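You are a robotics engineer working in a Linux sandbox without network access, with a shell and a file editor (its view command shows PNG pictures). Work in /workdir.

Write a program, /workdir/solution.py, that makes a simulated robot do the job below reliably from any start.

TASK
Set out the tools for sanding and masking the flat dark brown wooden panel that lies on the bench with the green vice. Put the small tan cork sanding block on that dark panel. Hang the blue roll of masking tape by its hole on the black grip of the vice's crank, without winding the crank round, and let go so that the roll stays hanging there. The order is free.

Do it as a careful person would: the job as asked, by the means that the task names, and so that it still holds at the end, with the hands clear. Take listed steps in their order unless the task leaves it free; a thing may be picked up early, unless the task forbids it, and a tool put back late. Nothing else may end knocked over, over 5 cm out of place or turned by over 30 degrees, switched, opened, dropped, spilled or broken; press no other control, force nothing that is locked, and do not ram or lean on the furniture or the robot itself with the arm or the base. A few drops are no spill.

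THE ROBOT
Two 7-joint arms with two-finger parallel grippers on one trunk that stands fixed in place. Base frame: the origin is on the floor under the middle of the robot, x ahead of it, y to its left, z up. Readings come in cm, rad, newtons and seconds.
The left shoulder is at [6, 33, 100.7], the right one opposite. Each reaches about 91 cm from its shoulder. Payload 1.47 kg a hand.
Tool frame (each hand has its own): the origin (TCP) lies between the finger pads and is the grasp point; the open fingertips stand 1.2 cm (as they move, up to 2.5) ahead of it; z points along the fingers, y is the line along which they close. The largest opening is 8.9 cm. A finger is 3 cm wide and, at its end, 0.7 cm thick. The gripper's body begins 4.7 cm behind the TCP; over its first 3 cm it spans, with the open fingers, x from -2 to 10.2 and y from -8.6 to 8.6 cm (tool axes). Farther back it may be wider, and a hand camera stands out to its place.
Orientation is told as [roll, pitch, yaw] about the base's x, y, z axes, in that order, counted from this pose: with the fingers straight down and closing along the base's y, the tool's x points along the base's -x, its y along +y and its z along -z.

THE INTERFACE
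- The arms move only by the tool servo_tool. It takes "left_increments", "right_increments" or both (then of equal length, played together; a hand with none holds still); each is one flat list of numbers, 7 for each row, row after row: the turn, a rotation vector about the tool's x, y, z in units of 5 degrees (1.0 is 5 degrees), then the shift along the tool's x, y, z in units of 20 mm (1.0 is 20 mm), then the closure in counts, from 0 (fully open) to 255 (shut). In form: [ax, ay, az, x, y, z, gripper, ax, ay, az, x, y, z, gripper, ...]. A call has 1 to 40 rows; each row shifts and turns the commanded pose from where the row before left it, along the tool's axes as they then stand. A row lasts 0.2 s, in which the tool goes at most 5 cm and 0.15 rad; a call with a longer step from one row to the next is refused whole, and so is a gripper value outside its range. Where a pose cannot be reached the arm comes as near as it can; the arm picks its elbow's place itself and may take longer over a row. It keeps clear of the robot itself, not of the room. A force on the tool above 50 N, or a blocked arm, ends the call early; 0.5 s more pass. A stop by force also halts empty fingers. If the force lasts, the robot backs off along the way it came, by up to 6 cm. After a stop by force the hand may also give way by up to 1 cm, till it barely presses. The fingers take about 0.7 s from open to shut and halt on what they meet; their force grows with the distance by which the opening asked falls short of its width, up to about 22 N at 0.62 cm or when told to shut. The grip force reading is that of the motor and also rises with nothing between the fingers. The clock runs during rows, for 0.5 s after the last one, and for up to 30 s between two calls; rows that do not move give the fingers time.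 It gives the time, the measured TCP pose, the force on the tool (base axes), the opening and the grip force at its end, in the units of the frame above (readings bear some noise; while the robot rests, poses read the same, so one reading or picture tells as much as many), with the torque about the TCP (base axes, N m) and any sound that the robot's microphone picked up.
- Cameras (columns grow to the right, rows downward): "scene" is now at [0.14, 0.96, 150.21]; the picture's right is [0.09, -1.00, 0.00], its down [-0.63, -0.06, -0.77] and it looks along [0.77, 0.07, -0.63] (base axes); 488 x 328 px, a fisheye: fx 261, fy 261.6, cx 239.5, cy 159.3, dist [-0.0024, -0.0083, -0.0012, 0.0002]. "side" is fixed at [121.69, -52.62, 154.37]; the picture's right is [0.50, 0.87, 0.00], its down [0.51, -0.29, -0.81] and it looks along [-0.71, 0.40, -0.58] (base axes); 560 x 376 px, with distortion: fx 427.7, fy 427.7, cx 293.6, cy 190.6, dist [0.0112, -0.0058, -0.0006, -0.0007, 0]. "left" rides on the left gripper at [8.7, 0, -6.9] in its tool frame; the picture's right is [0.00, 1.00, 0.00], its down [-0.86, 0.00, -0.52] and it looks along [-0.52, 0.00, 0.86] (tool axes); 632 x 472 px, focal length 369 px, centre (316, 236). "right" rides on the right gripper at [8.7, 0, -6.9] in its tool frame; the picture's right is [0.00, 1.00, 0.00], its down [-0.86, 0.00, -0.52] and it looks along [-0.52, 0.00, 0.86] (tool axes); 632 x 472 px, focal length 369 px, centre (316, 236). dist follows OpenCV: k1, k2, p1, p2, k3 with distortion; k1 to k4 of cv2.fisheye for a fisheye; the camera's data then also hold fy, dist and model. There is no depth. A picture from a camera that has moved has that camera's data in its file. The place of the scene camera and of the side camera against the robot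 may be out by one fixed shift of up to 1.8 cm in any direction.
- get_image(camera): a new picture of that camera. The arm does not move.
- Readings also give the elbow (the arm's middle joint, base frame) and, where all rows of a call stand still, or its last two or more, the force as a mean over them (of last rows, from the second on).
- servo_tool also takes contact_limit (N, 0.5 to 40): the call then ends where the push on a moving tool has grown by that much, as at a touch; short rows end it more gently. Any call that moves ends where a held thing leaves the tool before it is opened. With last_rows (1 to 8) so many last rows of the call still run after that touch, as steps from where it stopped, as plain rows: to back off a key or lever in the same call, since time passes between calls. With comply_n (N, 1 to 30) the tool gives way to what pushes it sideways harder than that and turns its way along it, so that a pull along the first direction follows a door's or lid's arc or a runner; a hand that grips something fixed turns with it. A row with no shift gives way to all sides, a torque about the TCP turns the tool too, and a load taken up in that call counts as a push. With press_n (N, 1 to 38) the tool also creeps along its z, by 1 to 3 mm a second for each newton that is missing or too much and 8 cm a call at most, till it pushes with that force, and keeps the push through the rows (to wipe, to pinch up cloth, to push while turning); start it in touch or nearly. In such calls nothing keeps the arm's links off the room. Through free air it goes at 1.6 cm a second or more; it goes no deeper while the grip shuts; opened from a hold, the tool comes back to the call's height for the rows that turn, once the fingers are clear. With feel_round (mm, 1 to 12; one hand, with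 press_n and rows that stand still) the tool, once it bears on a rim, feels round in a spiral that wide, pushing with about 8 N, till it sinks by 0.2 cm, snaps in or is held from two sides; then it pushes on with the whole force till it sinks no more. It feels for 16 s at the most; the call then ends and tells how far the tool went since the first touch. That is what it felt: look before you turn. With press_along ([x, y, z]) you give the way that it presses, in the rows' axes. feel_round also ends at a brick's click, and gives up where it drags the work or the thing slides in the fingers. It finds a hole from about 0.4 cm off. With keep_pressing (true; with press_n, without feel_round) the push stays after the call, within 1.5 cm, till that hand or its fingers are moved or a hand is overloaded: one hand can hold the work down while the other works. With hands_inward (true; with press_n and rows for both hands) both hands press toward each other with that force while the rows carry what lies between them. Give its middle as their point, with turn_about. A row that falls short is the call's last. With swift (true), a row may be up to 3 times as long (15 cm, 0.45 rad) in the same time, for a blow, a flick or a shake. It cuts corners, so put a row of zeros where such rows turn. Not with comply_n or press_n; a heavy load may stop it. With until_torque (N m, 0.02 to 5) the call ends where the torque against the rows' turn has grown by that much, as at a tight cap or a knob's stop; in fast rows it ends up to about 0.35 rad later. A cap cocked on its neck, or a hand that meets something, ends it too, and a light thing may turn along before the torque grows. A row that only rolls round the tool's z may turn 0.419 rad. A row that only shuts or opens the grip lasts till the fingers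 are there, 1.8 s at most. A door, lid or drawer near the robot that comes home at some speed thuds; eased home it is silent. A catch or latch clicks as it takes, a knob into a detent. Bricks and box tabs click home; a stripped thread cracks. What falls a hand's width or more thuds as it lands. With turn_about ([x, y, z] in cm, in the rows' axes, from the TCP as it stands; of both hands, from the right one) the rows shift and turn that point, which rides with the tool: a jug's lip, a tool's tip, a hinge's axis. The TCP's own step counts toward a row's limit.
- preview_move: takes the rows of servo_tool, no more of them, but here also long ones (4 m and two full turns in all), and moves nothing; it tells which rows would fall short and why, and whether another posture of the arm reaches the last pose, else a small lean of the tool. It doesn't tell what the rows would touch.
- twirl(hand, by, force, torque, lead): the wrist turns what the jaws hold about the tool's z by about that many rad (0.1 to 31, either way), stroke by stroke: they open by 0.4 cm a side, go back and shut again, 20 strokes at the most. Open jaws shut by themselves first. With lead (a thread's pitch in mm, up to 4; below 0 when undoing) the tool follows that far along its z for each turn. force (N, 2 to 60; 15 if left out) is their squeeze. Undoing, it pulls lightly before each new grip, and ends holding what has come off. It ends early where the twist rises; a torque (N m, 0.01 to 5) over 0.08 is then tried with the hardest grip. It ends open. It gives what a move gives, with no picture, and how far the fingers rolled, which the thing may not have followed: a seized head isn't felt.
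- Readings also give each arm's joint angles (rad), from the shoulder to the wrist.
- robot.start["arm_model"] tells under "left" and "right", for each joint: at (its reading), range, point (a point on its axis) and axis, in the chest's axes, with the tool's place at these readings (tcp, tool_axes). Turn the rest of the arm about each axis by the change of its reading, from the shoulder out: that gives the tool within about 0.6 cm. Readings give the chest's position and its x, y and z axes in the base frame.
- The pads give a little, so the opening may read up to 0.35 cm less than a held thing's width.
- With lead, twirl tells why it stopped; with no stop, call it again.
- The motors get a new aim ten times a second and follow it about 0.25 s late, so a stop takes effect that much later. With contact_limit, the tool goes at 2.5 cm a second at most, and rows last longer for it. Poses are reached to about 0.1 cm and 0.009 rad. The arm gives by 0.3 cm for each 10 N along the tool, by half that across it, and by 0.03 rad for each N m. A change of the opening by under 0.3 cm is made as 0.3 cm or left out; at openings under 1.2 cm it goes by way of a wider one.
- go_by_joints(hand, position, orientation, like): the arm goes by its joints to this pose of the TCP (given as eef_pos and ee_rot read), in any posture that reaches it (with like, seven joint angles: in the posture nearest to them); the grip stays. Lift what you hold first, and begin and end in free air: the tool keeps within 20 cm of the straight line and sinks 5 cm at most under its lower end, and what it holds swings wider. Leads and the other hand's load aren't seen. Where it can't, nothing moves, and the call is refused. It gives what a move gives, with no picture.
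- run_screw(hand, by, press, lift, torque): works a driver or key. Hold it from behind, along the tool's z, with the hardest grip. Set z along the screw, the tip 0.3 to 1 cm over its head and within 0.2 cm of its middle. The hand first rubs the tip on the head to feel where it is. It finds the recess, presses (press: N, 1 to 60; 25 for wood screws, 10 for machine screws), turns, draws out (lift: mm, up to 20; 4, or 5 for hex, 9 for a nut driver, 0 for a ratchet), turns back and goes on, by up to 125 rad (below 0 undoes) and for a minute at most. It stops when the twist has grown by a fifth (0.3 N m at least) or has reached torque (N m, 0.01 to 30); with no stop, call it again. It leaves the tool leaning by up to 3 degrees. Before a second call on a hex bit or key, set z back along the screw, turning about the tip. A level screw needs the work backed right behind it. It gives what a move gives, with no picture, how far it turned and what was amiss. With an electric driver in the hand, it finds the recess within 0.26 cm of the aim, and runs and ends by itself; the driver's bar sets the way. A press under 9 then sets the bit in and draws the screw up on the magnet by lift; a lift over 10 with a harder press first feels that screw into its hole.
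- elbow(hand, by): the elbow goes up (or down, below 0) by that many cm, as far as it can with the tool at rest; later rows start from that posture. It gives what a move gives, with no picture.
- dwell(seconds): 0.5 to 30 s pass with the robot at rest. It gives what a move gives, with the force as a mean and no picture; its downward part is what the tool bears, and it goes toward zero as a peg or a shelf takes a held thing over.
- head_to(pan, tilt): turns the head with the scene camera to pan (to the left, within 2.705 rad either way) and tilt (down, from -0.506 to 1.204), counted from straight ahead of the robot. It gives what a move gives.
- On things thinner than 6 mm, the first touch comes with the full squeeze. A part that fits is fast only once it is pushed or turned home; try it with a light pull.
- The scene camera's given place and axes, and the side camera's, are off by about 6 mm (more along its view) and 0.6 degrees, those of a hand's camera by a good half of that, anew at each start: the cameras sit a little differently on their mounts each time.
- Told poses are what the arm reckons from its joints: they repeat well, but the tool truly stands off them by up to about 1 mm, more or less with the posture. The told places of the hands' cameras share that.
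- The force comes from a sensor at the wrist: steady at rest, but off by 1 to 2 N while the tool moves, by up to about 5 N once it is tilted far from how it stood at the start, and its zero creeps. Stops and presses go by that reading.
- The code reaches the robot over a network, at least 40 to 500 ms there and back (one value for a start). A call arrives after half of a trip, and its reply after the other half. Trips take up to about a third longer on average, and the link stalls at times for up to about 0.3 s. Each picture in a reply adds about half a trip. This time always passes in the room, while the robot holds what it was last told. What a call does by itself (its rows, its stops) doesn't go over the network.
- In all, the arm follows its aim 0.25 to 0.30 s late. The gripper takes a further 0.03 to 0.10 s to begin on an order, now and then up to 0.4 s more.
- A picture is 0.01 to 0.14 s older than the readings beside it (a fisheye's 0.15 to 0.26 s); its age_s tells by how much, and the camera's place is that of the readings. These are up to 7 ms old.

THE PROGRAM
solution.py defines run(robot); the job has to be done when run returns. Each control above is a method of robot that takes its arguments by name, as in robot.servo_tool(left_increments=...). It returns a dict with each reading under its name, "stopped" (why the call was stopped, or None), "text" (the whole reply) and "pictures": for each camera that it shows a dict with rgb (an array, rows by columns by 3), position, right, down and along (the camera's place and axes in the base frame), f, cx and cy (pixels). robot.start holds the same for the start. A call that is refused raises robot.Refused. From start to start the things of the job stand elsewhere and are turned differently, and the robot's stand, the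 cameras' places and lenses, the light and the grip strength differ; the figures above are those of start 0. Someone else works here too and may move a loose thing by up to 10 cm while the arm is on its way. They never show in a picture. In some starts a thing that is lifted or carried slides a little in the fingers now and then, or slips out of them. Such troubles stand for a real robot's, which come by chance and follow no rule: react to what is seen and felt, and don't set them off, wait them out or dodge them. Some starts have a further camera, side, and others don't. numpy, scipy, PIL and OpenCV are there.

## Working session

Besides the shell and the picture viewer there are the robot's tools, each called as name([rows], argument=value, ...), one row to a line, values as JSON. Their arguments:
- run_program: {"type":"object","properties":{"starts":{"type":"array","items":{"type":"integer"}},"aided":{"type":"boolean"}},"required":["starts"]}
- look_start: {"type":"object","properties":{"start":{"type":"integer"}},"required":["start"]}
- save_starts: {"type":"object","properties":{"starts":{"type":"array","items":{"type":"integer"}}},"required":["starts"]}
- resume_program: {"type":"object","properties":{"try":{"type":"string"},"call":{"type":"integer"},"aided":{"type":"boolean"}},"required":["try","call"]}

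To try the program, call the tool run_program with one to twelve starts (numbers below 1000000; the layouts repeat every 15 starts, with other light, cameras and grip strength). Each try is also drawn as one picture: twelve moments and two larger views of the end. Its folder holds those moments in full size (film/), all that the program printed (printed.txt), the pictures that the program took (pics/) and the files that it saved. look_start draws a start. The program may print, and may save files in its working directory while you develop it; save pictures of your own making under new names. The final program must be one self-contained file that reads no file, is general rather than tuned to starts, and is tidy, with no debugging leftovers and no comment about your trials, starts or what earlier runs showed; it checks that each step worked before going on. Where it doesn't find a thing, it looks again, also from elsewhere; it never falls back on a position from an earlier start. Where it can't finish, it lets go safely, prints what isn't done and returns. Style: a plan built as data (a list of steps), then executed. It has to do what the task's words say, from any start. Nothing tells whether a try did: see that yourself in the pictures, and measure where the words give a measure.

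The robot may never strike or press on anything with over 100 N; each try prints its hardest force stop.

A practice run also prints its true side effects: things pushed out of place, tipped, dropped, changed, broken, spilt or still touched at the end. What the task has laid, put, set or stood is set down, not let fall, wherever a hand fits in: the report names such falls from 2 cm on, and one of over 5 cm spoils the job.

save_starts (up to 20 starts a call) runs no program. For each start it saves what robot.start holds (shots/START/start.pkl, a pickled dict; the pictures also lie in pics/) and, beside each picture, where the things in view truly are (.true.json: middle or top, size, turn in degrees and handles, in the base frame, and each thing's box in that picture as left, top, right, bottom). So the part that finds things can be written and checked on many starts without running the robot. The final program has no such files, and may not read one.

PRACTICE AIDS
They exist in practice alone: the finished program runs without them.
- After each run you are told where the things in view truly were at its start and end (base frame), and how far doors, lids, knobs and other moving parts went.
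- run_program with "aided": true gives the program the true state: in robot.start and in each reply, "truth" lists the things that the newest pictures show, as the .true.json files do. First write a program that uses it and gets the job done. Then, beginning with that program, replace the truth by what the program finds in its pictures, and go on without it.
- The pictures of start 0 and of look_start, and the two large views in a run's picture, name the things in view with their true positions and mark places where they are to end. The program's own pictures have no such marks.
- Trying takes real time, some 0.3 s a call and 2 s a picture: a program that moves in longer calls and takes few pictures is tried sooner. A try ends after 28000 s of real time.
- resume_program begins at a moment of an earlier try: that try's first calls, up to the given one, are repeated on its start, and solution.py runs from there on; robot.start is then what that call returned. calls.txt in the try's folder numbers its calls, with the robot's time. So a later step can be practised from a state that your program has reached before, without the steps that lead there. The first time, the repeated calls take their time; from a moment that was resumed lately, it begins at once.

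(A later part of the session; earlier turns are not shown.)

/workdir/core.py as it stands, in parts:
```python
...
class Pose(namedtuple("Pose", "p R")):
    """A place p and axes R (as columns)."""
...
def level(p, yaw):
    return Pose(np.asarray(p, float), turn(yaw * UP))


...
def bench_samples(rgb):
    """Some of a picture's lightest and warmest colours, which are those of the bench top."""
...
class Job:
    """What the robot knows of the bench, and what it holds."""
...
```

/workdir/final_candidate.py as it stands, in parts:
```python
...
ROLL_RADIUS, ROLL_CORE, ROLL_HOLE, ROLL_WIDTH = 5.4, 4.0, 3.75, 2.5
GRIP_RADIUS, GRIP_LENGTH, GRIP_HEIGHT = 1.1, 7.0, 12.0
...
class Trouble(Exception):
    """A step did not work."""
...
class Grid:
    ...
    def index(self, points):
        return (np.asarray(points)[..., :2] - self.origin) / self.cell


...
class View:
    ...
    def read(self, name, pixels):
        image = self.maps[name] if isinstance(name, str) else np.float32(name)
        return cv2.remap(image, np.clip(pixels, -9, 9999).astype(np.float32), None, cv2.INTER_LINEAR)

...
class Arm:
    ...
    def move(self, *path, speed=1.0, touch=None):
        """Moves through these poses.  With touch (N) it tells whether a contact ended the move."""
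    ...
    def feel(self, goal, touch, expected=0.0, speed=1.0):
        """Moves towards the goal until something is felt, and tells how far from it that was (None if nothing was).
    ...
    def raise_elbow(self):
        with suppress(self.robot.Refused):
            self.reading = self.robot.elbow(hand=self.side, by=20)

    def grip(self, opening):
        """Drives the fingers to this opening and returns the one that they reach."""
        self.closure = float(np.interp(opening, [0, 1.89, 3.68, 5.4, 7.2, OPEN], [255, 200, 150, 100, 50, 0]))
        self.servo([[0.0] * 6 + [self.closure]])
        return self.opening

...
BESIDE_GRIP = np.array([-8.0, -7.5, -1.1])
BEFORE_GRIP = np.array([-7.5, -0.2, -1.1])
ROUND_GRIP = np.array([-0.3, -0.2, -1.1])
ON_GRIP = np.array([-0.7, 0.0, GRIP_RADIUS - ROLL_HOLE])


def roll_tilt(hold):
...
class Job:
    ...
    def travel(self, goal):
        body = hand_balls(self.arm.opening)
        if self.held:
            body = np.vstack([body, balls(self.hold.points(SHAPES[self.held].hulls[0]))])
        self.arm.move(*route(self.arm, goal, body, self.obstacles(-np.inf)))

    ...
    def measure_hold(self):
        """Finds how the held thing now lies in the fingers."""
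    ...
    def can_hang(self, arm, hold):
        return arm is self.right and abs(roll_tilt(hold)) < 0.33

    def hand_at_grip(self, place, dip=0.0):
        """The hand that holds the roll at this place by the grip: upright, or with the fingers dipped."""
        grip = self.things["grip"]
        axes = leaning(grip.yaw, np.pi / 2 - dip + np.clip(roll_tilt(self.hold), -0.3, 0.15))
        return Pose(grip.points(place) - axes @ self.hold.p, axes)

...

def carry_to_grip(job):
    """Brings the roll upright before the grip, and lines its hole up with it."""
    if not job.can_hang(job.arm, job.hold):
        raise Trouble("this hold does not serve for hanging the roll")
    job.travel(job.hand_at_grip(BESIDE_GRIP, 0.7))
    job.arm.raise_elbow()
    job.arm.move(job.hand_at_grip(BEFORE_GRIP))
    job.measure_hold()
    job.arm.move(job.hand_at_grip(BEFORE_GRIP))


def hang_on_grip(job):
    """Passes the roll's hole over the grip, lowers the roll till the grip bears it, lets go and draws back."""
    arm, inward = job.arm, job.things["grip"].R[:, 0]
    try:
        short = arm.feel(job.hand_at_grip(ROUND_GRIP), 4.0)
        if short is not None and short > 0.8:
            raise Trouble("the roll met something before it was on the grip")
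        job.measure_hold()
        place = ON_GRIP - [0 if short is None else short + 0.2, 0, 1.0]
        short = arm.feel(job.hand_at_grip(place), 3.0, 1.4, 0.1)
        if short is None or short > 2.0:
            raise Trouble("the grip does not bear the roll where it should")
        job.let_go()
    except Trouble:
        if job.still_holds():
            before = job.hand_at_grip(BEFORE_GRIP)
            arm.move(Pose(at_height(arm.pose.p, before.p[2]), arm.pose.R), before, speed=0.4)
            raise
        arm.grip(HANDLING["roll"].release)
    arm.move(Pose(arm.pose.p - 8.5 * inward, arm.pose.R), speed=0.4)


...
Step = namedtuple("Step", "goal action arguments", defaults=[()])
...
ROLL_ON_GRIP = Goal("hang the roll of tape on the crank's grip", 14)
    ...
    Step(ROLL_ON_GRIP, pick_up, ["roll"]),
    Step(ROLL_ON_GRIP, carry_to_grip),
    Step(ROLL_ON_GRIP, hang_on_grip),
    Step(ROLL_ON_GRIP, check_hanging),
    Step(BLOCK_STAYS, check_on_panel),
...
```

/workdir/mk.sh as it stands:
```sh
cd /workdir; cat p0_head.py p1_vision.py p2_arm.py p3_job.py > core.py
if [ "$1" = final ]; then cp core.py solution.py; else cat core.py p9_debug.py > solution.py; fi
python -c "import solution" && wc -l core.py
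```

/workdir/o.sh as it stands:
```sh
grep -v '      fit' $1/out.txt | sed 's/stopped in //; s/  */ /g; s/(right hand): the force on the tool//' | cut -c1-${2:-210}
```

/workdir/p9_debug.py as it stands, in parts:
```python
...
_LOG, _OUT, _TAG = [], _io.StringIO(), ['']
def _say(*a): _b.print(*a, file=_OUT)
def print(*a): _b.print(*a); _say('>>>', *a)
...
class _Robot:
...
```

```bash
cd /workdir && cp final_candidate.py final_v2.py && python - <<'EOF'
s=open('p3_job.py').read()
old=s[s.index('def carry_to_grip(job):'):s.index('def hang_on_grip(job):')]
new='''def carry_to_grip(job):
    """Brings the roll beside the end of the grip."""
    if not job.can_hang(job.arm, job.hold):
        raise Trouble("this hold does not serve for hanging the roll")
    job.travel(job.hand_at_grip(BESIDE_GRIP, DIP_BESIDE_GRIP))
    job.arm.raise_elbow()


def line_up(job):
    """Sees how the roll lies in the fingers, swings it upright before the grip by feel, and centres its hole there."""
    arm = job.arm
    for _ in range(3):
        job.measure_hold()
        beside = job.hand_at_grip(BESIDE_GRIP, DIP_BESIDE_GRIP)
        arm.move(beside)
        if (arm.feel(job.hand_at_grip(BEFORE_GRIP), 5.0) or 0) < 0.8:
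            job.measure_hold()
            arm.move(job.hand_at_grip(BEFORE_GRIP))
            return
        arm.move(beside, speed=0.5)
    raise Trouble("the roll meets something on its way before the grip")


'''
s=s.replace(old,new)
s=s.replace('''ON_GRIP = np.array([-0.7, 0.0, GRIP_RADIUS - ROLL_HOLE])
''','''ON_GRIP = np.array([-0.7, 0.0, GRIP_RADIUS - ROLL_HOLE])
DIP_BESIDE_GRIP = 0.7
''')
s=s.replace('''    Step(ROLL_ON_GRIP, carry_to_grip),
''','''    Step(ROLL_ON_GRIP, carry_to_grip),
    Step(ROLL_ON_GRIP, line_up),
''')
open('p3_job.py','w').write(s)
EOF
sh mk.sh
```

```text
1242 core.py
```

run_program(starts=[1027], aided=true)

```text
start 1027: the program ran to its end; ended at 281 s after 155 calls; force stops 0; side effects: none; picture: runs/036_start1027/film.png
truly, at the start (base frame, cm): cork sanding block middle [74.5, -4.4, 89.7], turned -86.0 degrees; walnut top panel middle [77.9, -48.7, 88.9], turned 77.0 degrees; masking tape middle [54.2, -11.2, 89.2], turned 93.0 degrees; bench vice crank middle [44.9, 15.0, 97.3], turned to 0.0 degrees (shut 0.0, open 2400.0); bench vice jaw middle [52.8, 15.0, 95.4], slid to 0.0 (shut 0.0, open 6.0); wooden dowel middle [53.5, -31.3, 88.7], turned -90.0 degrees; parts bin middle [57.5, -32.0, 91.6], turned -90.0 degrees; wooden dowel middle [57.0, -32.4, 88.7], turned -90.0 degrees; brass spike middle [53.5, -42.4, 89.5], turned -90.0 degrees; wooden dowel middle [60.5, -32.6, 88.7], turned -90.0 degrees; parts bin middle [57.5, -42.5, 91.6], turned -90.0 degrees; brass spike middle [57.0, -42.5, 89.5], turned -90.0 degrees; brass spike middle [60.5, -42.3, 89.5], turned -90.0 degrees; rubber foot middle [53.5, -53.0, 88.8], turned -90.0 degrees; parts bin middle [57.5, -53.0, 91.6],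 turned -90.0 degrees; rubber foot middle [57.0, -53.6, 88.8], turned -90.0 degrees
truly, at the end (base frame, cm): cork sanding block middle [76.1, -48.2, 91.5], turned -104.0 degrees; walnut top panel middle [77.9, -48.7, 88.9], turned 77.0 degrees; masking tape middle [42.7, 15.0, 97.3], turned 91.0 degrees; rubber foot middle [53.5, -53.0, 88.8], turned -90.0 degrees; first woofer screw middle [68.3, -69.4, 104.3], slid to 0.0 (shut 0.0, open 1.4); parts bin middle [57.5, -53.0, 91.6], turned -90.0 degrees; brass spike middle [53.5, -42.4, 89.5], turned -90.0 degrees; rubber foot middle [57.0, -53.6, 88.8], turned -90.0 degrees; parts bin middle [57.5, -42.5, 91.6], turned -90.0 degrees; brass spike middle [57.0, -42.5, 89.5], turned -90.0 degrees
truly, parts that move: bench vice crank turns from 0 (shut) to 2400 (open) degrees: 0 at the start, 0 to 0 on the way, 0 at the end; bench vice jaw slides from 0 (shut) to 60 (open) mm: 0 at the start, 0 to 0 on the way, 0 at the end; first woofer screw slides from 0 (shut) to 14 (open) mm: 0 at the start, 0 to 0 on the way, 0 at the end; fourth woofer screw slides from 0 (shut) to 14 (open) mm: 0 at the start, 0 to 0 on the way, 0 at the end
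While trying to put the cork block on the dark panel: the block is no longer there
While trying to put the cork block on the dark panel: the block slid down in the fingers
While trying to put the cork block on the dark panel: stopped in row 7 (right hand): the held thing left the tool; the commanded pose is now the measured one
While trying to put the cork block on the dark panel: stopped in row 11 (right hand): the held thing left the tool; the commanded pose is now the measured one
While trying to put the cork block on the dark panel: stopped in row 7 (right hand): the held thing left the tool; the commanded pose is now the measured one
Done: get ready and find the vice
Done: put the cork block on the dark panel
Done: hang the roll of tape on the crank's grip
Done: take the hands clear
```

```bash
cd /workdir && sh o.sh runs/036_start1027 230 | grep -v "swing\|survey" | tail -150
```

```text
== locate block 4.5
 look 17 [('cork', [66.1, -1.7, 89.7], -86.0, 0), ('waln', [77.9, -48.7, 88.9], 77.0, 0), ('mask', [54.2, -11.2, 89.2], 93.0, 0)]
== choose_arm block 4.8
== pick_up block 5.0
 grasp right 0.5 [65.97 -1.71 90.85] [0.08 0.27] 8.88 [-0.1 0. 1.17]
 grip 8.88 8.89
 move t=90.2 r p=[ 66.02 -1.68 100.87] yl=[0.08 0.27] q=[ 0.34 0.53 0.26 1.29 -0.28 1.1 0.56] F=[0.0, 0.1, 0.2] w=8.89 err [0.05 0.03 0.02] top 119.0
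 look 19 [('cork', [66.1, -1.7, 89.7], -86.0, 0), ('waln', [77.9, -48.7, 88.9], 77.0, 0), ('mask', [54.2, -11.2, 89.2], 93.0, 0)]
 move t=92.5 r p=[65.87 -1.82 94.61] yl=[0.07 0.27] q=[ 0.34 0.55 0.24 1.44 -0.3 0.94 0.6 ] F=[-0.3, 0.1, 0.1] w=8.89 err [-0.08 -0.05 -0.04] top 94.7
 look 20 [('cork', [66.1, -1.7, 89.7], -86.0, 0), ('waln', [77.9, -48.7, 88.9], 77.0, 0), ('mask', [54.2, -11.2, 89.2], 93.0, 0)]
 move t=94.4 r p=[66.01 -1.73 94.37] yl=[0.07 0.27] q=[ 0.33 0.56 0.24 1.42 -0.29 0.95 0.59] F=[0.0, 0.2, -0.2] w=8.89 err [0.04 0.05 0.02] top 94.4
 move t=96.7 r p=[66.02 -1.81 90.84] yl=[0.07 0.27] q=[ 0.34 0.59 0.22 1.48 -0.32 0.85 0.62] F=[0.1, -0.1, 0.1] w=8.89 err [ 0.05 -0.03 -0.01] top 90.9
 grip 0 6.2
 move t=100.5 r p=[65.98 -1.8 93.33] yl=[0.07 0.27] q=[ 0.34 0.57 0.23 1.45 -0.3 0.91 0.6 ] F=[0.2, -0.1, -1.1] w=6.2 err [-0.04 0.01 -0.05] top 93.4
 look 21 [('cork', [66.1, -1.8, 92.2], -86.0, 0), ('waln', [77.9, -48.7, 88.9], 77.0, 0), ('mask', [54.2, -11.2, 89.2], 93.0, 0)]
 hold [-0.23 0.02 1.42] tilt 0.23
== lay_on_panel 5.3
 move t=103.5 r p=[ 71.78 -10.56 94.16] yl=[0.01 0.26] q=[ 0.22 0.63 0.2 1.32 -0.26 0.97 0.47] F=[0.1, 0.3, 0.1] w=0.0 row 7 (right hand): the held thing left the tool; the commanded pose is now the err [-6.12 38.35 -2.88] top 97.
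>>> While trying to put the cork block on the dark panel: row 7 (right hand): the held thing left the tool; the commanded pose is now the measured one
 grip 0 0.0
 move t=106.6 r p=[ 71.75 -10.59 102.11] yl=[0.01 0.26] q=[ 0.23 0.62 0.2 1.11 -0.23 1.18 0.44] F=[-0.2, -0.1, 0.0] w=0.0 err [-0.03 -0.03 -0.05] top 102.2
== locate panel 5.5
 move t=109.5 r p=[ 65.63 -12.72 118.98] yl=[0.01 0.27] q=[ 0.27 0.52 0.2 0.76 -0.21 1.62 0.38] F=[0.2, -0.2, -0.5] w=0.0 err [ 0.03 -0.03 -0.02] top 119.0
 grip 8.88 8.89
 look 22 [('cork', [69.2, -6.5, 89.7], -86.0, 0), ('waln', [77.9, -48.7, 88.9], 77.0, 0), ('mask', [54.2, -11.2, 89.2], 93.0, 0)]
== locate block 5.7
 look 23 [('cork', [69.2, -6.5, 89.7], -86.0, 0), ('waln', [77.9, -48.7, 88.9], 77.0, 0), ('mask', [54.2, -11.2, 89.2], 93.0, 0)]
== choose_arm block 6.1
== pick_up block 6.2
 grasp right 0.5 [69.11 -6.53 90.85] [0.07 0.27] 8.88 [-0.1 0. 1.17]
 grip 8.88 8.89
 move t=122.7 r p=[ 69.01 -6.42 100.85] yl=[0.08 0.27] q=[ 0.42 0.55 0.01 1.25 -0.11 1.09 0.39] F=[0.2, 0.0, 0.1] w=8.89 err [-0.1 0.11 -0. ] top 119.0
 look 25 [('cork', [69.2, -6.5, 89.7], -86.0, 0), ('waln', [77.9, -48.7, 88.9], 77.0, 0), ('mask', [54.2, -11.2, 89.2], 93.0, 0)]
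 move t=125.0 r p=[69.08 -6.57 94.64] yl=[0.07 0.27] q=[ 0.41 0.57 0.01 1.39 -0.12 0.93 0.41] F=[0.2, 0.2, 0.0] w=8.89 err [ 0.01 -0.06 -0.01] top 94.7
 look 26 [('cork', [69.2, -6.5, 89.7], -86.0, 0), ('waln', [77.9, -48.7, 88.9], 77.0, 0), ('mask', [54.2, -11.2, 89.2], 93.0, 0)]
 move t=126.9 r p=[69.12 -6.53 94.39] yl=[0.07 0.27] q=[ 0.42 0.58 0.01 1.39 -0.13 0.93 0.42] F=[0.1, -0.2, 0.2] w=8.89 err [0.05 0.02 0.04] top 94.4
 move t=129.2 r p=[69.04 -6.51 90.82] yl=[0.07 0.27] q=[ 0.42 0.6 0.01 1.46 -0.13 0.83 0.42] F=[0.4, -0.1, 0.3] w=8.89 err [-0.03 0.04 -0.03] top 90.9
 grip 0 6.2
 move t=133.0 r p=[69.02 -6.53 93.32] yl=[0.07 0.27] q=[ 0.42 0.58 0.01 1.42 -0.12 0.89 0.42] F=[0.0, -0.2, -0.9] w=6.2 err [ 0.01 -0.02 0.01] top 93.3
 look 27 [('cork', [69.2, -6.4, 92.2], -86.0, 0), ('waln', [77.9, -48.7, 88.9], 77.0, 0), ('mask', [54.2, -11.2, 89.2], 93.0, 0)]
 hold [-0.15 0. 1.4 ] tilt 0.23
== lay_on_panel 6.6
 move t=136.7 r p=[ 72.98 -25.74 94.98] yl=[-0.07 0.25] q=[ 0.15 0.54 -0.04 1.43 -0.03 0.93 0.2 ] F=[-0.3, -0.2, -0.3] w=0.0 row 11 (right hand): the held thing left the tool; the commanded pose is now th err [-4.8 23.17 -2.02] to
>>> While trying to put the cork block on the dark panel: row 11 (right hand): the held thing left the tool; the commanded pose is now the measured one
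 grip 0 0.0
 move t=139.8 r p=[ 72.94 -25.78 102.96] yl=[-0.07 0.25] q=[ 0.15 0.51 -0.04 1.24 -0.03 1.14 0.19] F=[0.1, 0.1, -0.1] w=0.0 err [-0.07 0.02 -0.02] top 103.0
== locate panel 6.7
 move t=142.5 r p=[ 68.49 -26.27 119.01] yl=[-0.07 0.25] q=[ 0.15 0.52 -0.04 0.76 -0.02 1.62 0.18] F=[0.3, -0.1, -0.1] w=0.0 err [ 0.02 -0.01 0.01] top 119.0
 grip 8.88 8.89
 look 28 [('cork', [71.8, -18.9, 89.7], -87.0, 0), ('waln', [77.9, -48.7, 88.9], 77.0, 0), ('mask', [54.2, -11.2, 89.2], 93.0, 0)]
== locate block 6.9
 look 29 [('cork', [71.8, -18.9, 89.7], -87.0, 0), ('waln', [77.9, -48.7, 88.9], 77.0, 0), ('mask', [54.2, -11.2, 89.2], 93.0, 0)]
== choose_arm block 7.0
== pick_up block 7.1
 grasp right 0.5 [ 71.56 -18.88 90.85] [0.06 0.27] 8.88 [-0.1 0. 1.17]
 grip 8.88 8.89
 move t=155.3 r p=[ 71.52 -18.86 100.77] yl=[0.06 0.27] q=[ 0.11 0.48 0.16 1.36 -0.14 1.04 0.23] F=[0.0, 0.1, -0.2] w=8.89 err [-0.04 0.02 -0.08] top 119.1
 look 31 [('cork', [71.8, -18.9, 89.7], -87.0, 0), ('waln', [77.9, -48.7, 88.9], 77.0, 0), ('mask', [54.2, -11.2, 89.2], 93.0, 0)]
 move t=157.6 r p=[ 71.47 -18.89 94.56] yl=[0.06 0.27] q=[ 0.11 0.51 0.15 1.5 -0.15 0.88 0.24] F=[0.4, 0.1, 0.1] w=8.89 err [-0.07 0. -0.09] top 94.7
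 look 32 [('cork', [71.8, -18.9, 89.7], -87.0, 0), ('waln', [77.9, -48.7, 88.9], 77.0, 0), ('mask', [54.2, -11.2, 89.2], 93.0, 0)]
 move t=159.5 r p=[ 71.59 -18.93 94.42] yl=[0.06 0.27] q=[ 0.11 0.52 0.15 1.49 -0.15 0.87 0.24] F=[0.3, 0.0, 0.1] w=8.89 err [ 0. -0.01 0.07] top 94.4
 move t=161.8 r p=[ 71.59 -18.97 90.86] yl=[0.06 0.27] q=[ 0.11 0.55 0.14 1.54 -0.16 0.79 0.26] F=[0.1, -0.1, 0.2] w=8.89 err [ 0. -0.05 0.01] top 90.9
 grip 0 6.2
 move t=165.6 r p=[ 71.6 -18.89 93.31] yl=[0.06 0.27] q=[ 0.11 0.53 0.14 1.51 -0.15 0.85 0.25] F=[0.0, 0.2, -0.9] w=6.2 err [ 0.01 0.07 -0.07] top 93.4
 look 33 [('cork', [71.7, -18.8, 92.1], -87.0, 0), ('waln', [77.9, -48.7, 88.9], 77.0, 0), ('mask', [54.2, -11.2, 89.2], 93.0, 0)]
 hold [-0.29 -0. 1.42] tilt 0.23
== lay_on_panel 7.5
 move t=168.5 r p=[ 73.82 -29.46 94.69] yl=[-0.04 0.25] q=[-0.02 0.56 0.1 1.41 -0.1 0.93 0.15] F=[0.1, 0.2, 0.0] w=0.0 row 7 (right hand): the held thing left the tool; the commanded pose is now the err [-4.12 19.25 -2.36] top 97.
>>> While trying to put the cork block on the dark panel: row 7 (right hand): the held thing left the tool; the commanded pose is now the measured one
 grip 0 0.0
 move t=171.6 r p=[ 73.82 -29.53 102.63] yl=[-0.04 0.25] q=[-0.01 0.53 0.1 1.22 -0.09 1.14 0.14] F=[0.1, -0.1, 0.0] w=0.0 err [-0.03 -0.05 -0.07] top 102.7
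== locate panel 7.6
 move t=174.5 r p=[ 68.79 -29.79 119.09] yl=[-0.04 0.25] q=[ 0.01 0.51 0.1 0.76 -0.08 1.62 0.12] F=[0.4, 0.0, 0.2] w=0.0 err [-0.04 -0. 0.09] top 119.0
 grip 8.88 8.89
 look 34 [('cork', [72.6, -23.7, 89.7], -86.0, 0), ('waln', [77.9, -48.7, 88.9], 77.0, 0), ('mask', [54.2, -11.2, 89.2], 93.0, 0)]
== locate block 7.8
 look 35 [('cork', [72.6, -23.7, 89.7], -86.0, 0), ('waln', [77.9, -48.7, 88.9], 77.0, 0), ('mask', [54.2, -11.2, 89.2], 93.0, 0)]
== choose_arm block 8.0
== pick_up block 8.1
 grasp right 0.6 [ 71.08 -23.75 90.71] [0.08 0.14] 8.88 [1.46 0. 1.22]
 grip 8.88 8.89
 move t=188.7 r p=[ 71.11 -23.79 100.72] yl=[0.09 0.13] q=[ 0.04 0.56 0.16 1.2 -0.1 1.26 0.11] F=[0.1, 0.0, 0.0] w=8.89 err [ 0.03 -0.04 0.01] top 119.0
 look 37 [('cork', [72.6, -23.7, 89.7], -86.0, 0), ('waln', [77.9, -48.7, 88.9], 77.0, 0), ('mask', [54.2, -11.2, 89.2], 93.0, 0)]
 move t=190.9 r p=[ 70.98 -23.81 94.51] yl=[0.08 0.14] q=[ 0.03 0.56 0.15 1.37 -0.1 1.08 0.12] F=[0.3, 0.0, 0.4] w=8.89 err [-0.05 -0.02 0. ] top 94.5
 look 38 [('cork', [72.6, -23.7, 89.7], -86.0, 0), ('waln', [77.9, -48.7, 88.9], 77.0, 0), ('mask', [54.2, -11.2, 89.2], 93.0, 0)]
 move t=192.8 r p=[ 71.07 -23.89 94.22] yl=[0.08 0.14] q=[ 0.03 0.57 0.15 1.37 -0.1 1.07 0.12] F=[-0.1, 0.1, 0.1] w=8.89 err [ 0.02 -0.05 0.01] top 94.2
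 move t=195.1 r p=[ 70.98 -23.84 90.64] yl=[0.09 0.14] q=[ 0.03 0.59 0.15 1.44 -0.11 0.98 0.12] F=[0.3, 0.1, -0.1] w=8.89 err [-0.07 -0. -0.07] top 90.7
 grip 0 6.2
 move t=199.0 r p=[ 71.04 -23.79 93.21] yl=[0.09 0.14] q=[ 0.04 0.58 0.15 1.39 -0.11 1.05 0.12] F=[0.1, 0.0, -0.9] w=6.2 err [0.05 0. 0.02] top 93.2
 look 39 [('cork', [72.7, -23.6, 92.2], -85.0, 0), ('waln', [77.9, -48.7, 88.9], 77.0, 0), ('mask', [54.2, -11.2, 89.2], 93.0, 0)]
 hold [1.48 0.04 1.44] tilt 0.11
== lay_on_panel 8.5
 move t=203.3 r p=[ 75.2 -48.07 96.86] yl=[-0.23 0.11] q=[-0.22 0.88 0.03 0.76 -0.03 1.4 0.02] F=[0.2, -0.1, -0.3] w=6.2 err [-0. -0.01 -0.01] top 96.9
 look 40 [('cork', [76.8, -48.4, 95.7], -103.0, 2), ('waln', [77.9, -48.7, 88.9], 77.0, 0), ('mask', [54.2, -11.2, 89.2], 93.0, 0)]
 hold [1.43 0.06 1.6 ] tilt 0.07
 move t=205.3 r p=[ 74.33 -47.82 97.04] yl=[-0.24 0.08] q=[-0.22 0.87 0.03 0.77 -0.03 1.43 0.03] F=[0.3, 0.0, -0.8] w=6.2 err [ 0.02 0. -0.05] top 97.1
 look 41 [('cork', [75.9, -48.2, 95.9], -104.0, 3), ('waln', [77.9, -48.7, 88.9], 77.0, 0), ('mask', [54.2, -11.2, 89.2], 93.0, 0)]
 hold [1.42 0.04 1.62] tilt 0.05
 move t=207.2 r p=[ 73.86 -47.74 97.12] yl=[-0.24 0.05] q=[-0.22 0.89 0.03 0.72 -0.03 1.48 0.03] F=[0.1, -0.2, -1.0] w=6.2 err [-0. -0. -0.02] top 97.1
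 move t=210.4 r p=[ 74.64 -47.86 92.87] yl=[-0.24 0.05] q=[-0.22 0.9 0.02 0.83 -0.03 1.36 0.03] F=[0.2, -0.1, -0.9] w=6.2 row 9  changed by as much as was asked; the err [-0.44 0.14 2.63] top 90.2
 grip 8.88 8.89
== check_on_panel 8.7
 move t=216.1 r p=[ 61.49 -45. 119.12] yl=[-0.24 0.06] q=[-0.22 0.49 0.02 0.73 -0.02 1.87 0.03] F=[0.4, -0.1, -0.4] w=8.89 err [0.02 0. 0.12] top 119.0
 look 42 [('cork', [76.1, -48.2, 91.5], -104.0, 0), ('waln', [77.9, -48.7, 88.9], 77.0, 0), ('mask', [54.2, -11.2, 89.2], 93.0, 0)]
== measure_grip 8.8
== locate roll 8.8
 look 43 [('cork', [76.1, -48.2, 91.5], -104.0, 0), ('waln', [77.9, -48.7, 88.9], 77.0, 0), ('mask', [54.2, -11.2, 89.2], 93.0, 0)]
== choose_arm roll 9.2
== pick_up roll 9.3
 grasp right 0.0 [ 55.72 -15.43 90.8 ] [0.35 0. ] 4.6 [ 0. -4.57 1.55]
 grip 4.6 4.64
 move t=226.9 r p=[ 55.81 -15.39 100.74] yl=[ 0.35 -0. ] q=[-0.29 0.22 0.7 1.71 -0.15 1.26 0.09] F=[0.1, 0.2, 0.1] w=4.64 err [ 0.09 0.04 -0.06] top 119.0
 look 45 [('cork', [76.1, -48.2, 91.5], -104.0, 0), ('waln', [77.9, -48.7, 88.9], 77.0, 0), ('mask', [54.2, -11.2, 89.2], 93.0, 0)]
 move t=229.2 r p=[ 55.77 -15.58 94.56] yl=[0.35 0. ] q=[-0.28 0.26 0.68 1.84 -0.18 1.1 0.12] F=[0.1, 0.0, 0.1] w=4.64 err [-0.09 0.01 -0.04] top 94.6
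 look 46 [('cork', [76.1, -48.2, 91.5], -104.0, 0), ('waln', [77.9, -48.7, 88.9], 77.0, 0), ('mask', [54.2, -11.2, 89.2], 93.0, 0)]
 move t=231.2 r p=[ 55.9 -15.64 94.38] yl=[ 0.35 -0. ] q=[-0.28 0.27 0.68 1.84 -0.18 1.1 0.11] F=[0.2, 0.0, 0.2] w=4.64 err [-0.01 -0. 0.08] top 94.3
 move t=233.5 r p=[ 55.93 -15.66 90.73] yl=[ 0.35 -0. ] q=[-0.29 0.32 0.7 1.89 -0.24 1.01 0.15] F=[0.1, -0.2, 0.1] w=4.64 err [ 0.02 -0.02 -0.07] top 90.8
 grip 0 1.96
 move t=236.7 r p=[ 55.94 -15.63 93.26] yl=[0.34 0. ] q=[-0.3 0.29 0.7 1.86 -0.21 1.07 0.14] F=[-0.1, 0.0, -1.1] w=1.96 err [0.01 0.03 0.01] top 93.2
 look 47 [('cork', [76.1, -48.2, 91.5], -104.0, 0), ('waln', [77.9, -48.7, 88.9], 77.0, 0), ('mask', [54.5, -11.3, 91.8], 91.0, 0)]
 hold [ 0.16 -4.37 1.44] tilt 0.01
== carry_to_grip 9.6
 move t=242.1 r p=[33.94 2.76 99.7 ] yl=[0.01 0.88] q=[-0.13 -0.83 1.21 2.53 0. 0.5 1.11] F=[-0.5, -0.2, -1.0] w=1.96 err [-0.12 -0.19 0.01] top 99.7
 elbow t=244.5 r p=[33.99 2.8 99.69] yl=[0.01 0.88] q=[ 0.89 -0.27 0.3 2.44 -1.03 0.87 1.85] F=[0.5, -0.2, -1.0] w=1.96 
== line_up 9.7
 look 48 [('cork', [76.1, -48.2, 91.5], -104.0, 0), ('waln', [77.9, -48.7, 88.9], 77.0, 0), ('mask', [35.1, 7.4, 98.7], 79.0, 50)]
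 hold [ 0.17 -4.34 1.44] tilt -0.01
 move t=246.4 r p=[34.03 3. 99.66] yl=[0.01 0.86] q=[ 0.88 -0.27 0.29 2.43 -1.01 0.86 1.82] F=[0.4, -0.1, -1.1] w=1.96 err [-0.04 0.02 -0.04] top 99.7
 move t=250.3 r p=[34.26 10.28 98.77] yl=[0.01 1.56] q=[ 1. 0.27 0.51 2.27 -1.72 1.61 2.49] F=[0.2, 0.0, -1.0] w=1.96 err [0. 0. 0.03] top 98.7
 look 49 [('cork', [76.1, -48.2, 91.5], -104.0, 0), ('waln', [77.9, -48.7, 88.9], 77.0, 0), ('mask', [35.7, 14.8, 98.8], 90.0, 89)]
 hold [ 0.14 -4.33 1.42] tilt -0.01
 move t=252.2 r p=[34.35 10.36 98.7 ] yl=[0.01 1.57] q=[ 1. 0.28 0.51 2.26 -1.72 1.62 2.5 ] F=[0.4, -0.6, -1.4] w=1.96 err [ 0.07 0.07 -0.07] top 98.8
== hang_on_grip 9.8
 move t=256.1 r p=[41.54 10.32 98.78] yl=[0.01 1.56] q=[ 0.9 0.3 0.43 2.21 -1.85 1.49 2.48] F=[0.2, 0.0, -1.3] w=1.96 err [ 0.06 -0.05 0.01] top 98.8
 look 50 [('cork', [76.1, -48.2, 91.5], -104.0, 0), ('waln', [77.9, -48.7, 88.9], 77.0, 0), ('mask', [43.0, 14.9, 98.8], 90.0, 89)]
 hold [ 0.17 -4.35 1.4 ] tilt -0.01
 move t=259.7 r p=[41.21 10.52 97.2 ] yl=[0.01 1.56] q=[ 0.91 0.34 0.43 2.21 -1.86 1.52 2.52] F=[0.5, 0.0, -0.2] w=1.96 row 11  changed by as much as was asked; the err [ 0.11 -0.02 1.01] top 96.2
 grip 4.0 3.96
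 move t=264.5 r p=[32.68 10.41 97.21] yl=[0.01 1.56] q=[ 1.02 0.32 0.53 2.26 -1.7 1.66 2.52] F=[0.5, -0.2, 0.0] w=4.0 err [-0.02 0.07 0.03] top 97.2
== check_hanging 9.9
 look 51 [('cork', [76.1, -48.2, 91.5], -104.0, 0), ('waln', [77.9, -48.7, 88.9], 77.0, 0), ('mask', [42.7, 15.0, 97.3], 91.0, 90)]
== check_on_panel 9.9
 move t=270.8 r p=[ 32.69 10.26 118.94] yl=[0.01 1.56] q=[ 0.95 -0.13 0.53 2.13 -1.55 1.45 2.03] F=[0.5, -0.2, -0.2] w=4.0 err [ 0.01 -0.15 -0.06] top 119.0
 grip 8.88 8.89
 look 52 [('cork', [76.1, -48.2, 91.5], -104.0, 0), ('waln', [77.9, -48.7, 88.9], 77.0, 0), ('mask', [42.7, 15.0, 97.3], 91.0, 90)]
== clear_hands 10.1
>>> Done: get ready and find the vice
>>> Done: put the cork block on the dark panel
>>> Done: hang the roll of tape on the crank's grip
>>> Done: take the hands clear
```

```bash
cd /workdir && cat > p7_probe.py <<'EOF'

BLIND = __BLIND__
def run(robot):
    robot = _Robot(robot)
    if 'arm_model' not in robot.start:
        robot.start['arm_model'] = {s: {'point': [None, [6.0, y, 0.0]]} for s, y in (('left', 33.0), ('right', -33.0))}
    job = Job(robot)
    job.arm = job.right
    job.arm.closure = 255.0
    job.arm.bench_colours = bench_samples(np.array(__import__('PIL.Image').Image.open('/workdir/runs/031_start1027/pics/104_right.png').convert('RGB')))
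    job.things['grip'] = level([43.1, 15.07, 100.0], 0.0)
    job.held = 'roll'
    job.hold = Pose(np.array([0.1, -4.45, 1.5]), np.diag([1.0, -1.0, -1.0]))
    if BLIND:
        real = job.measure_hold
        def once():
            job.measure_hold = real
        job.measure_hold = once
    try:
        for step in (line_up, hang_on_grip, check_hanging):
            _say('==', step.__name__); step(job)
    except Trouble as t:
        _say('TROUBLE', t)
    _b.print('\n'.join(l[:230] for l in _OUT.getvalue().replace('array', '').split('\n') if '      fit' not in l))
EOF
python - <<'EOF'
import base64, numpy as np, sys
sys.path.insert(0,'/workdir')
import core
from PIL import Image
b=core.bench_samples(np.array(Image.open('/workdir/runs/031_start1027/pics/104_right.png').convert('RGB')))
m=np.median(b,0).tolist()
s=open('/workdir/p7_probe.py').read()
import re
s=re.sub(r"job.arm.bench_colours = .*", "job.arm.bench_colours = np.array([%r])"%m, s)
open('/workdir/p7_probe.py','w').write(s)
EOF
(cat core.py p9_debug.py; sed 's/__BLIND__/False/' p7_probe.py) > solution.py; python -c "import solution"
```

```text
(no output)
```

resume_program(try="031_start1027", call=97, aided=true)

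```text
start 1027: the program ran to its end; ended at 197 s after 12 calls; force stops 0; side effects: none; picture: runs/037_start1027/film.png
truly, at the start (base frame, cm): cork sanding block middle [74.5, -4.4, 89.7], turned -86.0 degrees; walnut top panel middle [77.9, -48.7, 88.9], turned 77.0 degrees; masking tape middle [54.2, -11.2, 89.2], turned 93.0 degrees; bench vice crank middle [44.9, 15.0, 97.3], turned to 0.0 degrees (shut 0.0, open 2400.0); bench vice jaw middle [52.8, 15.0, 95.4], slid to 0.0 (shut 0.0, open 6.0); wooden dowel middle [53.5, -31.3, 88.7], turned -90.0 degrees; parts bin middle [57.5, -32.0, 91.6], turned -90.0 degrees; wooden dowel middle [57.0, -32.4, 88.7], turned -90.0 degrees; brass spike middle [53.5, -42.4, 89.5], turned -90.0 degrees; wooden dowel middle [60.5, -32.6, 88.7], turned -90.0 degrees; parts bin middle [57.5, -42.5, 91.6], turned -90.0 degrees; brass spike middle [57.0, -42.5, 89.5], turned -90.0 degrees; brass spike middle [60.5, -42.3, 89.5], turned -90.0 degrees; rubber foot middle [53.5, -53.0, 88.8], turned -90.0 degrees; parts bin middle [57.5, -53.0, 91.6], turned -90.0 degrees; rubber foot middle [57.0, -53.6, 88.8], turned -90.0 degrees
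truly, at the end (base frame, cm): cork sanding block middle [77.9, -48.9, 91.5], turned -103.0 degrees; walnut top panel middle [77.9, -48.7, 88.9], turned 77.0 degrees; masking tape middle [42.7, 14.9, 97.3], turned 89.0 degrees; bench vice crank middle [44.9, 15.0, 97.3], turned to 0.0 degrees (shut 0.0, open 2400.0); bench vice jaw middle [52.8, 15.0, 95.4], slid to 0.0 (shut 0.0, open 6.0)
truly, parts that move: bench vice crank turns from 0 (shut) to 2400 (open) degrees: 0 at the start, 0 to 0 on the way, 0 at the end; bench vice jaw slides from 0 (shut) to 60 (open) mm: 0 at the start, 0 to 0 on the way, 0 at the end
== line_up
    look 0 [('cork', [77.9, -48.9, 91.5], -103.0, 0), ('waln', [77.9, -48.7, 88.9], 77.0, 0), ('mask', [36.5, 7.6, 97.8], 80.0, 49)]
  hold [ 0.05 -4.1   3.28] tilt -0.0
  move t=175.8 r p=[ 32.51   3.5  100.97] yl=[0.01 0.87] q=[ 0.98 -0.28  0.26  2.41 -0.98  0.93  1.83] F=[0.4, -0.1, -1.1] w=1.87   err [-0.06  0.03 -0.02] top 101.0
  move t=179.9 r p=[32.38 10.75 98.88] yl=[-0.    1.57] q=[ 1.09  0.28  0.47  2.24 -1.67  1.65  2.48] F=[0.4, 0.0, -0.9] w=1.87   err [ 0.06 -0.02  0.02] top 98.9
    look 1 [('cork', [77.9, -48.9, 91.5], -103.0, 0), ('waln', [77.9, -48.7, 88.9], 77.0, 0), ('mask', [35.8, 15.2, 98.9], 89.0, 89)]
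  hold [ 0.04 -4.03  3.25] tilt 0.0
  move t=181.7 r p=[32.39 10.86 98.8 ] yl=[-0.    1.57] q=[ 1.09  0.29  0.47  2.24 -1.67  1.66  2.5 ] F=[0.5, 0.2, -0.8] w=1.87   err [ 0.04  0.02 -0.05] top 98.9
== hang_on_grip
  move t=185.5 r p=[39.46 10.78 98.88] yl=[-0.    1.58] q=[ 1.03  0.3   0.35  2.21 -1.8   1.53  2.49] F=[0.3, 0.1, -1.3] w=1.87   err [-0.09 -0.06  0.03] top 98.9
    look 2 [('cork', [77.9, -48.9, 91.5], -103.0, 0), ('waln', [77.9, -48.7, 88.9], 77.0, 0), ('mask', [42.9, 15.3, 99.0], 89.0, 90)]
  hold [ 0.1  -4.02  3.31] tilt 0.0
  move t=189.2 r p=[39.21 10.99 97.23] yl=[-0.    1.58] q=[ 1.04  0.35  0.35  2.2  -1.8   1.55  2.52] F=[0.5, 0.0, 0.4] w=1.87 stopped in row 11 (right hand): the force on the tool changed by as much as was asked; the  err [ 0.12 
  grip 4.0 4.0
  move t=194.1 r p=[30.78 11.02 97.3 ] yl=[-0.    1.58] q=[ 1.15  0.34  0.45  2.23 -1.65  1.7   2.53] F=[0.4, 0.1, -0.1] w=4.0   err [0.07 0.03 0.07] top 97.2
== check_hanging
    look 3 [('cork', [77.9, -48.9, 91.5], -103.0, 0), ('waln', [77.9, -48.7, 88.9], 77.0, 0), ('mask', [42.7, 14.9, 97.3], 89.0, 90)]
```

```bash
cd /workdir && (cat core.py p9_debug.py; sed 's/__BLIND__/True/' p7_probe.py) > solution.py; python -c "import solution"
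```

```text
(no output)
```

resume_program(try="031_start1027", call=97, aided=true)

```text
start 1027: the program ran to its end; ended at 206 s after 16 calls; force stops 0; side effects: none; picture: runs/038_start1027/film.png
truly, at the start (base frame, cm): cork sanding block middle [74.5, -4.4, 89.7], turned -86.0 degrees; walnut top panel middle [77.9, -48.7, 88.9], turned 77.0 degrees; masking tape middle [54.2, -11.2, 89.2], turned 93.0 degrees; bench vice crank middle [44.9, 15.0, 97.3], turned to 0.0 degrees (shut 0.0, open 2400.0); bench vice jaw middle [52.8, 15.0, 95.4], slid to 0.0 (shut 0.0, open 6.0); wooden dowel middle [53.5, -31.3, 88.7], turned -90.0 degrees; parts bin middle [57.5, -32.0, 91.6], turned -90.0 degrees; wooden dowel middle [57.0, -32.4, 88.7], turned -90.0 degrees; brass spike middle [53.5, -42.4, 89.5], turned -90.0 degrees; wooden dowel middle [60.5, -32.6, 88.7], turned -90.0 degrees; parts bin middle [57.5, -42.5, 91.6], turned -90.0 degrees; brass spike middle [57.0, -42.5, 89.5], turned -90.0 degrees; brass spike middle [60.5, -42.3, 89.5], turned -90.0 degrees; rubber foot middle [53.5, -53.0, 88.8], turned -90.0 degrees; parts bin middle [57.5, -53.0, 91.6], turned -90.0 degrees; rubber foot middle [57.0, -53.6, 88.8], turned -90.0 degrees
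truly, at the end (base frame, cm): cork sanding block middle [77.9, -48.9, 91.5], turned -103.0 degrees; walnut top panel middle [77.9, -48.7, 88.9], turned 77.0 degrees; masking tape middle [43.1, 15.0, 97.2], turned 88.0 degrees; bench vice crank middle [44.9, 15.0, 97.3], turned to 0.0 degrees (shut 0.0, open 2400.0); bench vice jaw middle [52.8, 15.0, 95.4], slid to 0.0 (shut 0.0, open 6.0)
truly, parts that move: bench vice crank turns from 0 (shut) to 2400 (open) degrees: 0 at the start, 0 to 0 on the way, 0 at the end; bench vice jaw slides from 0 (shut) to 60 (open) mm: 0 at the start, 0 to 0 on the way, 0 at the end
3.92  3.08 99.77] yl=[0.   0.88] q=[ 0.95 -0.25  0.24  2.42 -1.04  0.9   1.85] F=[0.3, 0.1, -0.9] w=1.87   err [ 0.03 -0.04 -0.02] top 99.8
  move t=177.4 r p=[34.    4.94 99.37] yl=[-0.    1.08] q=[ 0.95 -0.14  0.36  2.4  -1.28  1.04  2.12] F=[0.2, -0.9, -2.0] w=1.87 stopped in row 5 (right hand): the force on the tool changed by as much as was asked; the   err [-0.1
  move t=179.4 r p=[33.92  4.94 99.4 ] yl=[-0.    1.11] q=[ 0.95 -0.14  0.37  2.4  -1.31  1.06  2.15] F=[0.1, -1.4, -2.0] w=1.87 stopped in row 5 (right hand): the force on the tool changed by as much as was asked; the   err [-0.1
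  move t=181.9 r p=[33.92  3.25 99.98] yl=[-0.    0.88] q=[ 0.94 -0.25  0.26  2.42 -1.03  0.9   1.86] F=[0.3, 0.0, -1.0] w=1.67   err [0.03 0.13 0.19] top 99.8
    look 0 [('cork', [77.9, -48.9, 91.5], -103.0, 0), ('waln', [77.9, -48.7, 88.9], 77.0, 0), ('mask', [36.1, 7.9, 97.0], 80.0, 40)]
  hold [-0.82 -4.18  3.58] tilt 0.15
  move t=184.0 r p=[ 32.4    3.29 101.49] yl=[0.   1.02] q=[ 0.95 -0.27  0.35  2.44 -1.14  1.    1.98] F=[0.5, 0.0, -1.1] w=1.67   err [-0.08 -0.1   0.02] top 101.5
  move t=188.2 r p=[31.99 10.74 99.15] yl=[0.   1.71] q=[ 1.09  0.38  0.49  2.24 -1.76  1.83  2.56] F=[0.4, -0.1, -1.0] w=1.61   err [ 0.05  0.05 -0.03] top 99.2
    look 1 [('cork', [77.9, -48.9, 91.5], -103.0, 0), ('waln', [77.9, -48.7, 88.9], 77.0, 0), ('mask', [35.7, 15.4, 98.8], 88.0, 84)]
  hold [-0.81 -4.14  3.47] tilt 0.23
  move t=190.1 r p=[32.08 10.76 99.19] yl=[-0.01  1.72] q=[ 1.1   0.38  0.49  2.23 -1.76  1.84  2.55] F=[0.4, -0.1, -1.0] w=1.61   err [0.03 0.03 0.01] top 99.2
== hang_on_grip
  move t=193.9 r p=[39.18 10.66 99.18] yl=[0.   1.73] q=[ 1.    0.39  0.41  2.22 -1.9   1.72  2.55] F=[0.3, -0.2, -1.1] w=1.61   err [-0.07 -0.07 -0.  ] top 99.2
    look 2 [('cork', [77.9, -48.9, 91.5], -103.0, 0), ('waln', [77.9, -48.7, 88.9], 77.0, 0), ('mask', [42.9, 15.3, 98.9], 88.0, 84)]
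  hold [-0.83 -4.16  3.53] tilt 0.24
  move t=197.4 r p=[38.99 10.85 97.69] yl=[0.   1.72] q=[ 1.    0.43  0.41  2.2  -1.9   1.74  2.57] F=[0.5, 0.1, -0.4] w=1.61 stopped in row 11 (right hand): the force on the tool changed by as much as was asked; the  err [ 0.21 -
  grip 4.0 3.92
  move t=202.5 r p=[30.49 10.83 97.71] yl=[0.   1.72] q=[ 1.13  0.43  0.5   2.23 -1.74  1.88  2.58] F=[0.3, 0.1, -0.2] w=3.92   err [-0.   -0.02  0.02] top 97.7
== check_hanging
    look 3 [('cork', [77.9, -48.9, 91.5], -103.0, 0), ('waln', [77.9, -48.7, 88.9], 77.0, 0), ('mask', [43.1, 15.0, 97.2], 88.0, 90)]
```

```bash
cd /workdir && sh mk.sh final && cp solution.py final_candidate.py && md5sum solution.py && awk 'length>120' solution.py | wc -l && grep -n "truth\|open(\|pickle\|_say" solution.py; python -m pyflakes solution.py 2>/dev/null; diff final_v2.py solution.py
```

```text
1242 core.py
3577729960587752d4abe231fbb03c73  solution.py
0
775a776
> DIP_BESIDE_GRIP = 0.7
1123c1124
<     """Brings the roll upright before the grip, and lines its hole up with it."""
---
>     """Brings the roll beside the end of the grip."""
1126c1127
<     job.travel(job.hand_at_grip(BESIDE_GRIP, 0.7))
---
>     job.travel(job.hand_at_grip(BESIDE_GRIP, DIP_BESIDE_GRIP))
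1128,1130c1129,1143
<     job.arm.move(job.hand_at_grip(BEFORE_GRIP))
<     job.measure_hold()
<     job.arm.move(job.hand_at_grip(BEFORE_GRIP))
---
> 
> 
> def line_up(job):
>     """Sees how the roll lies in the fingers, swings it upright before the grip by feel, and centres its hole there."""
>     arm = job.arm
>     for _ in range(3):
>         job.measure_hold()
>         beside = job.hand_at_grip(BESIDE_GRIP, DIP_BESIDE_GRIP)
>         arm.move(beside)
>         if (arm.feel(job.hand_at_grip(BEFORE_GRIP), 5.0) or 0) < 0.8:
>             job.measure_hold()
>             arm.move(job.hand_at_grip(BEFORE_GRIP))
>             return
>         arm.move(beside, speed=0.5)
>     raise Trouble("the roll meets something on its way before the grip")
1199a1213
>     Step(ROLL_ON_GRIP, line_up),
```

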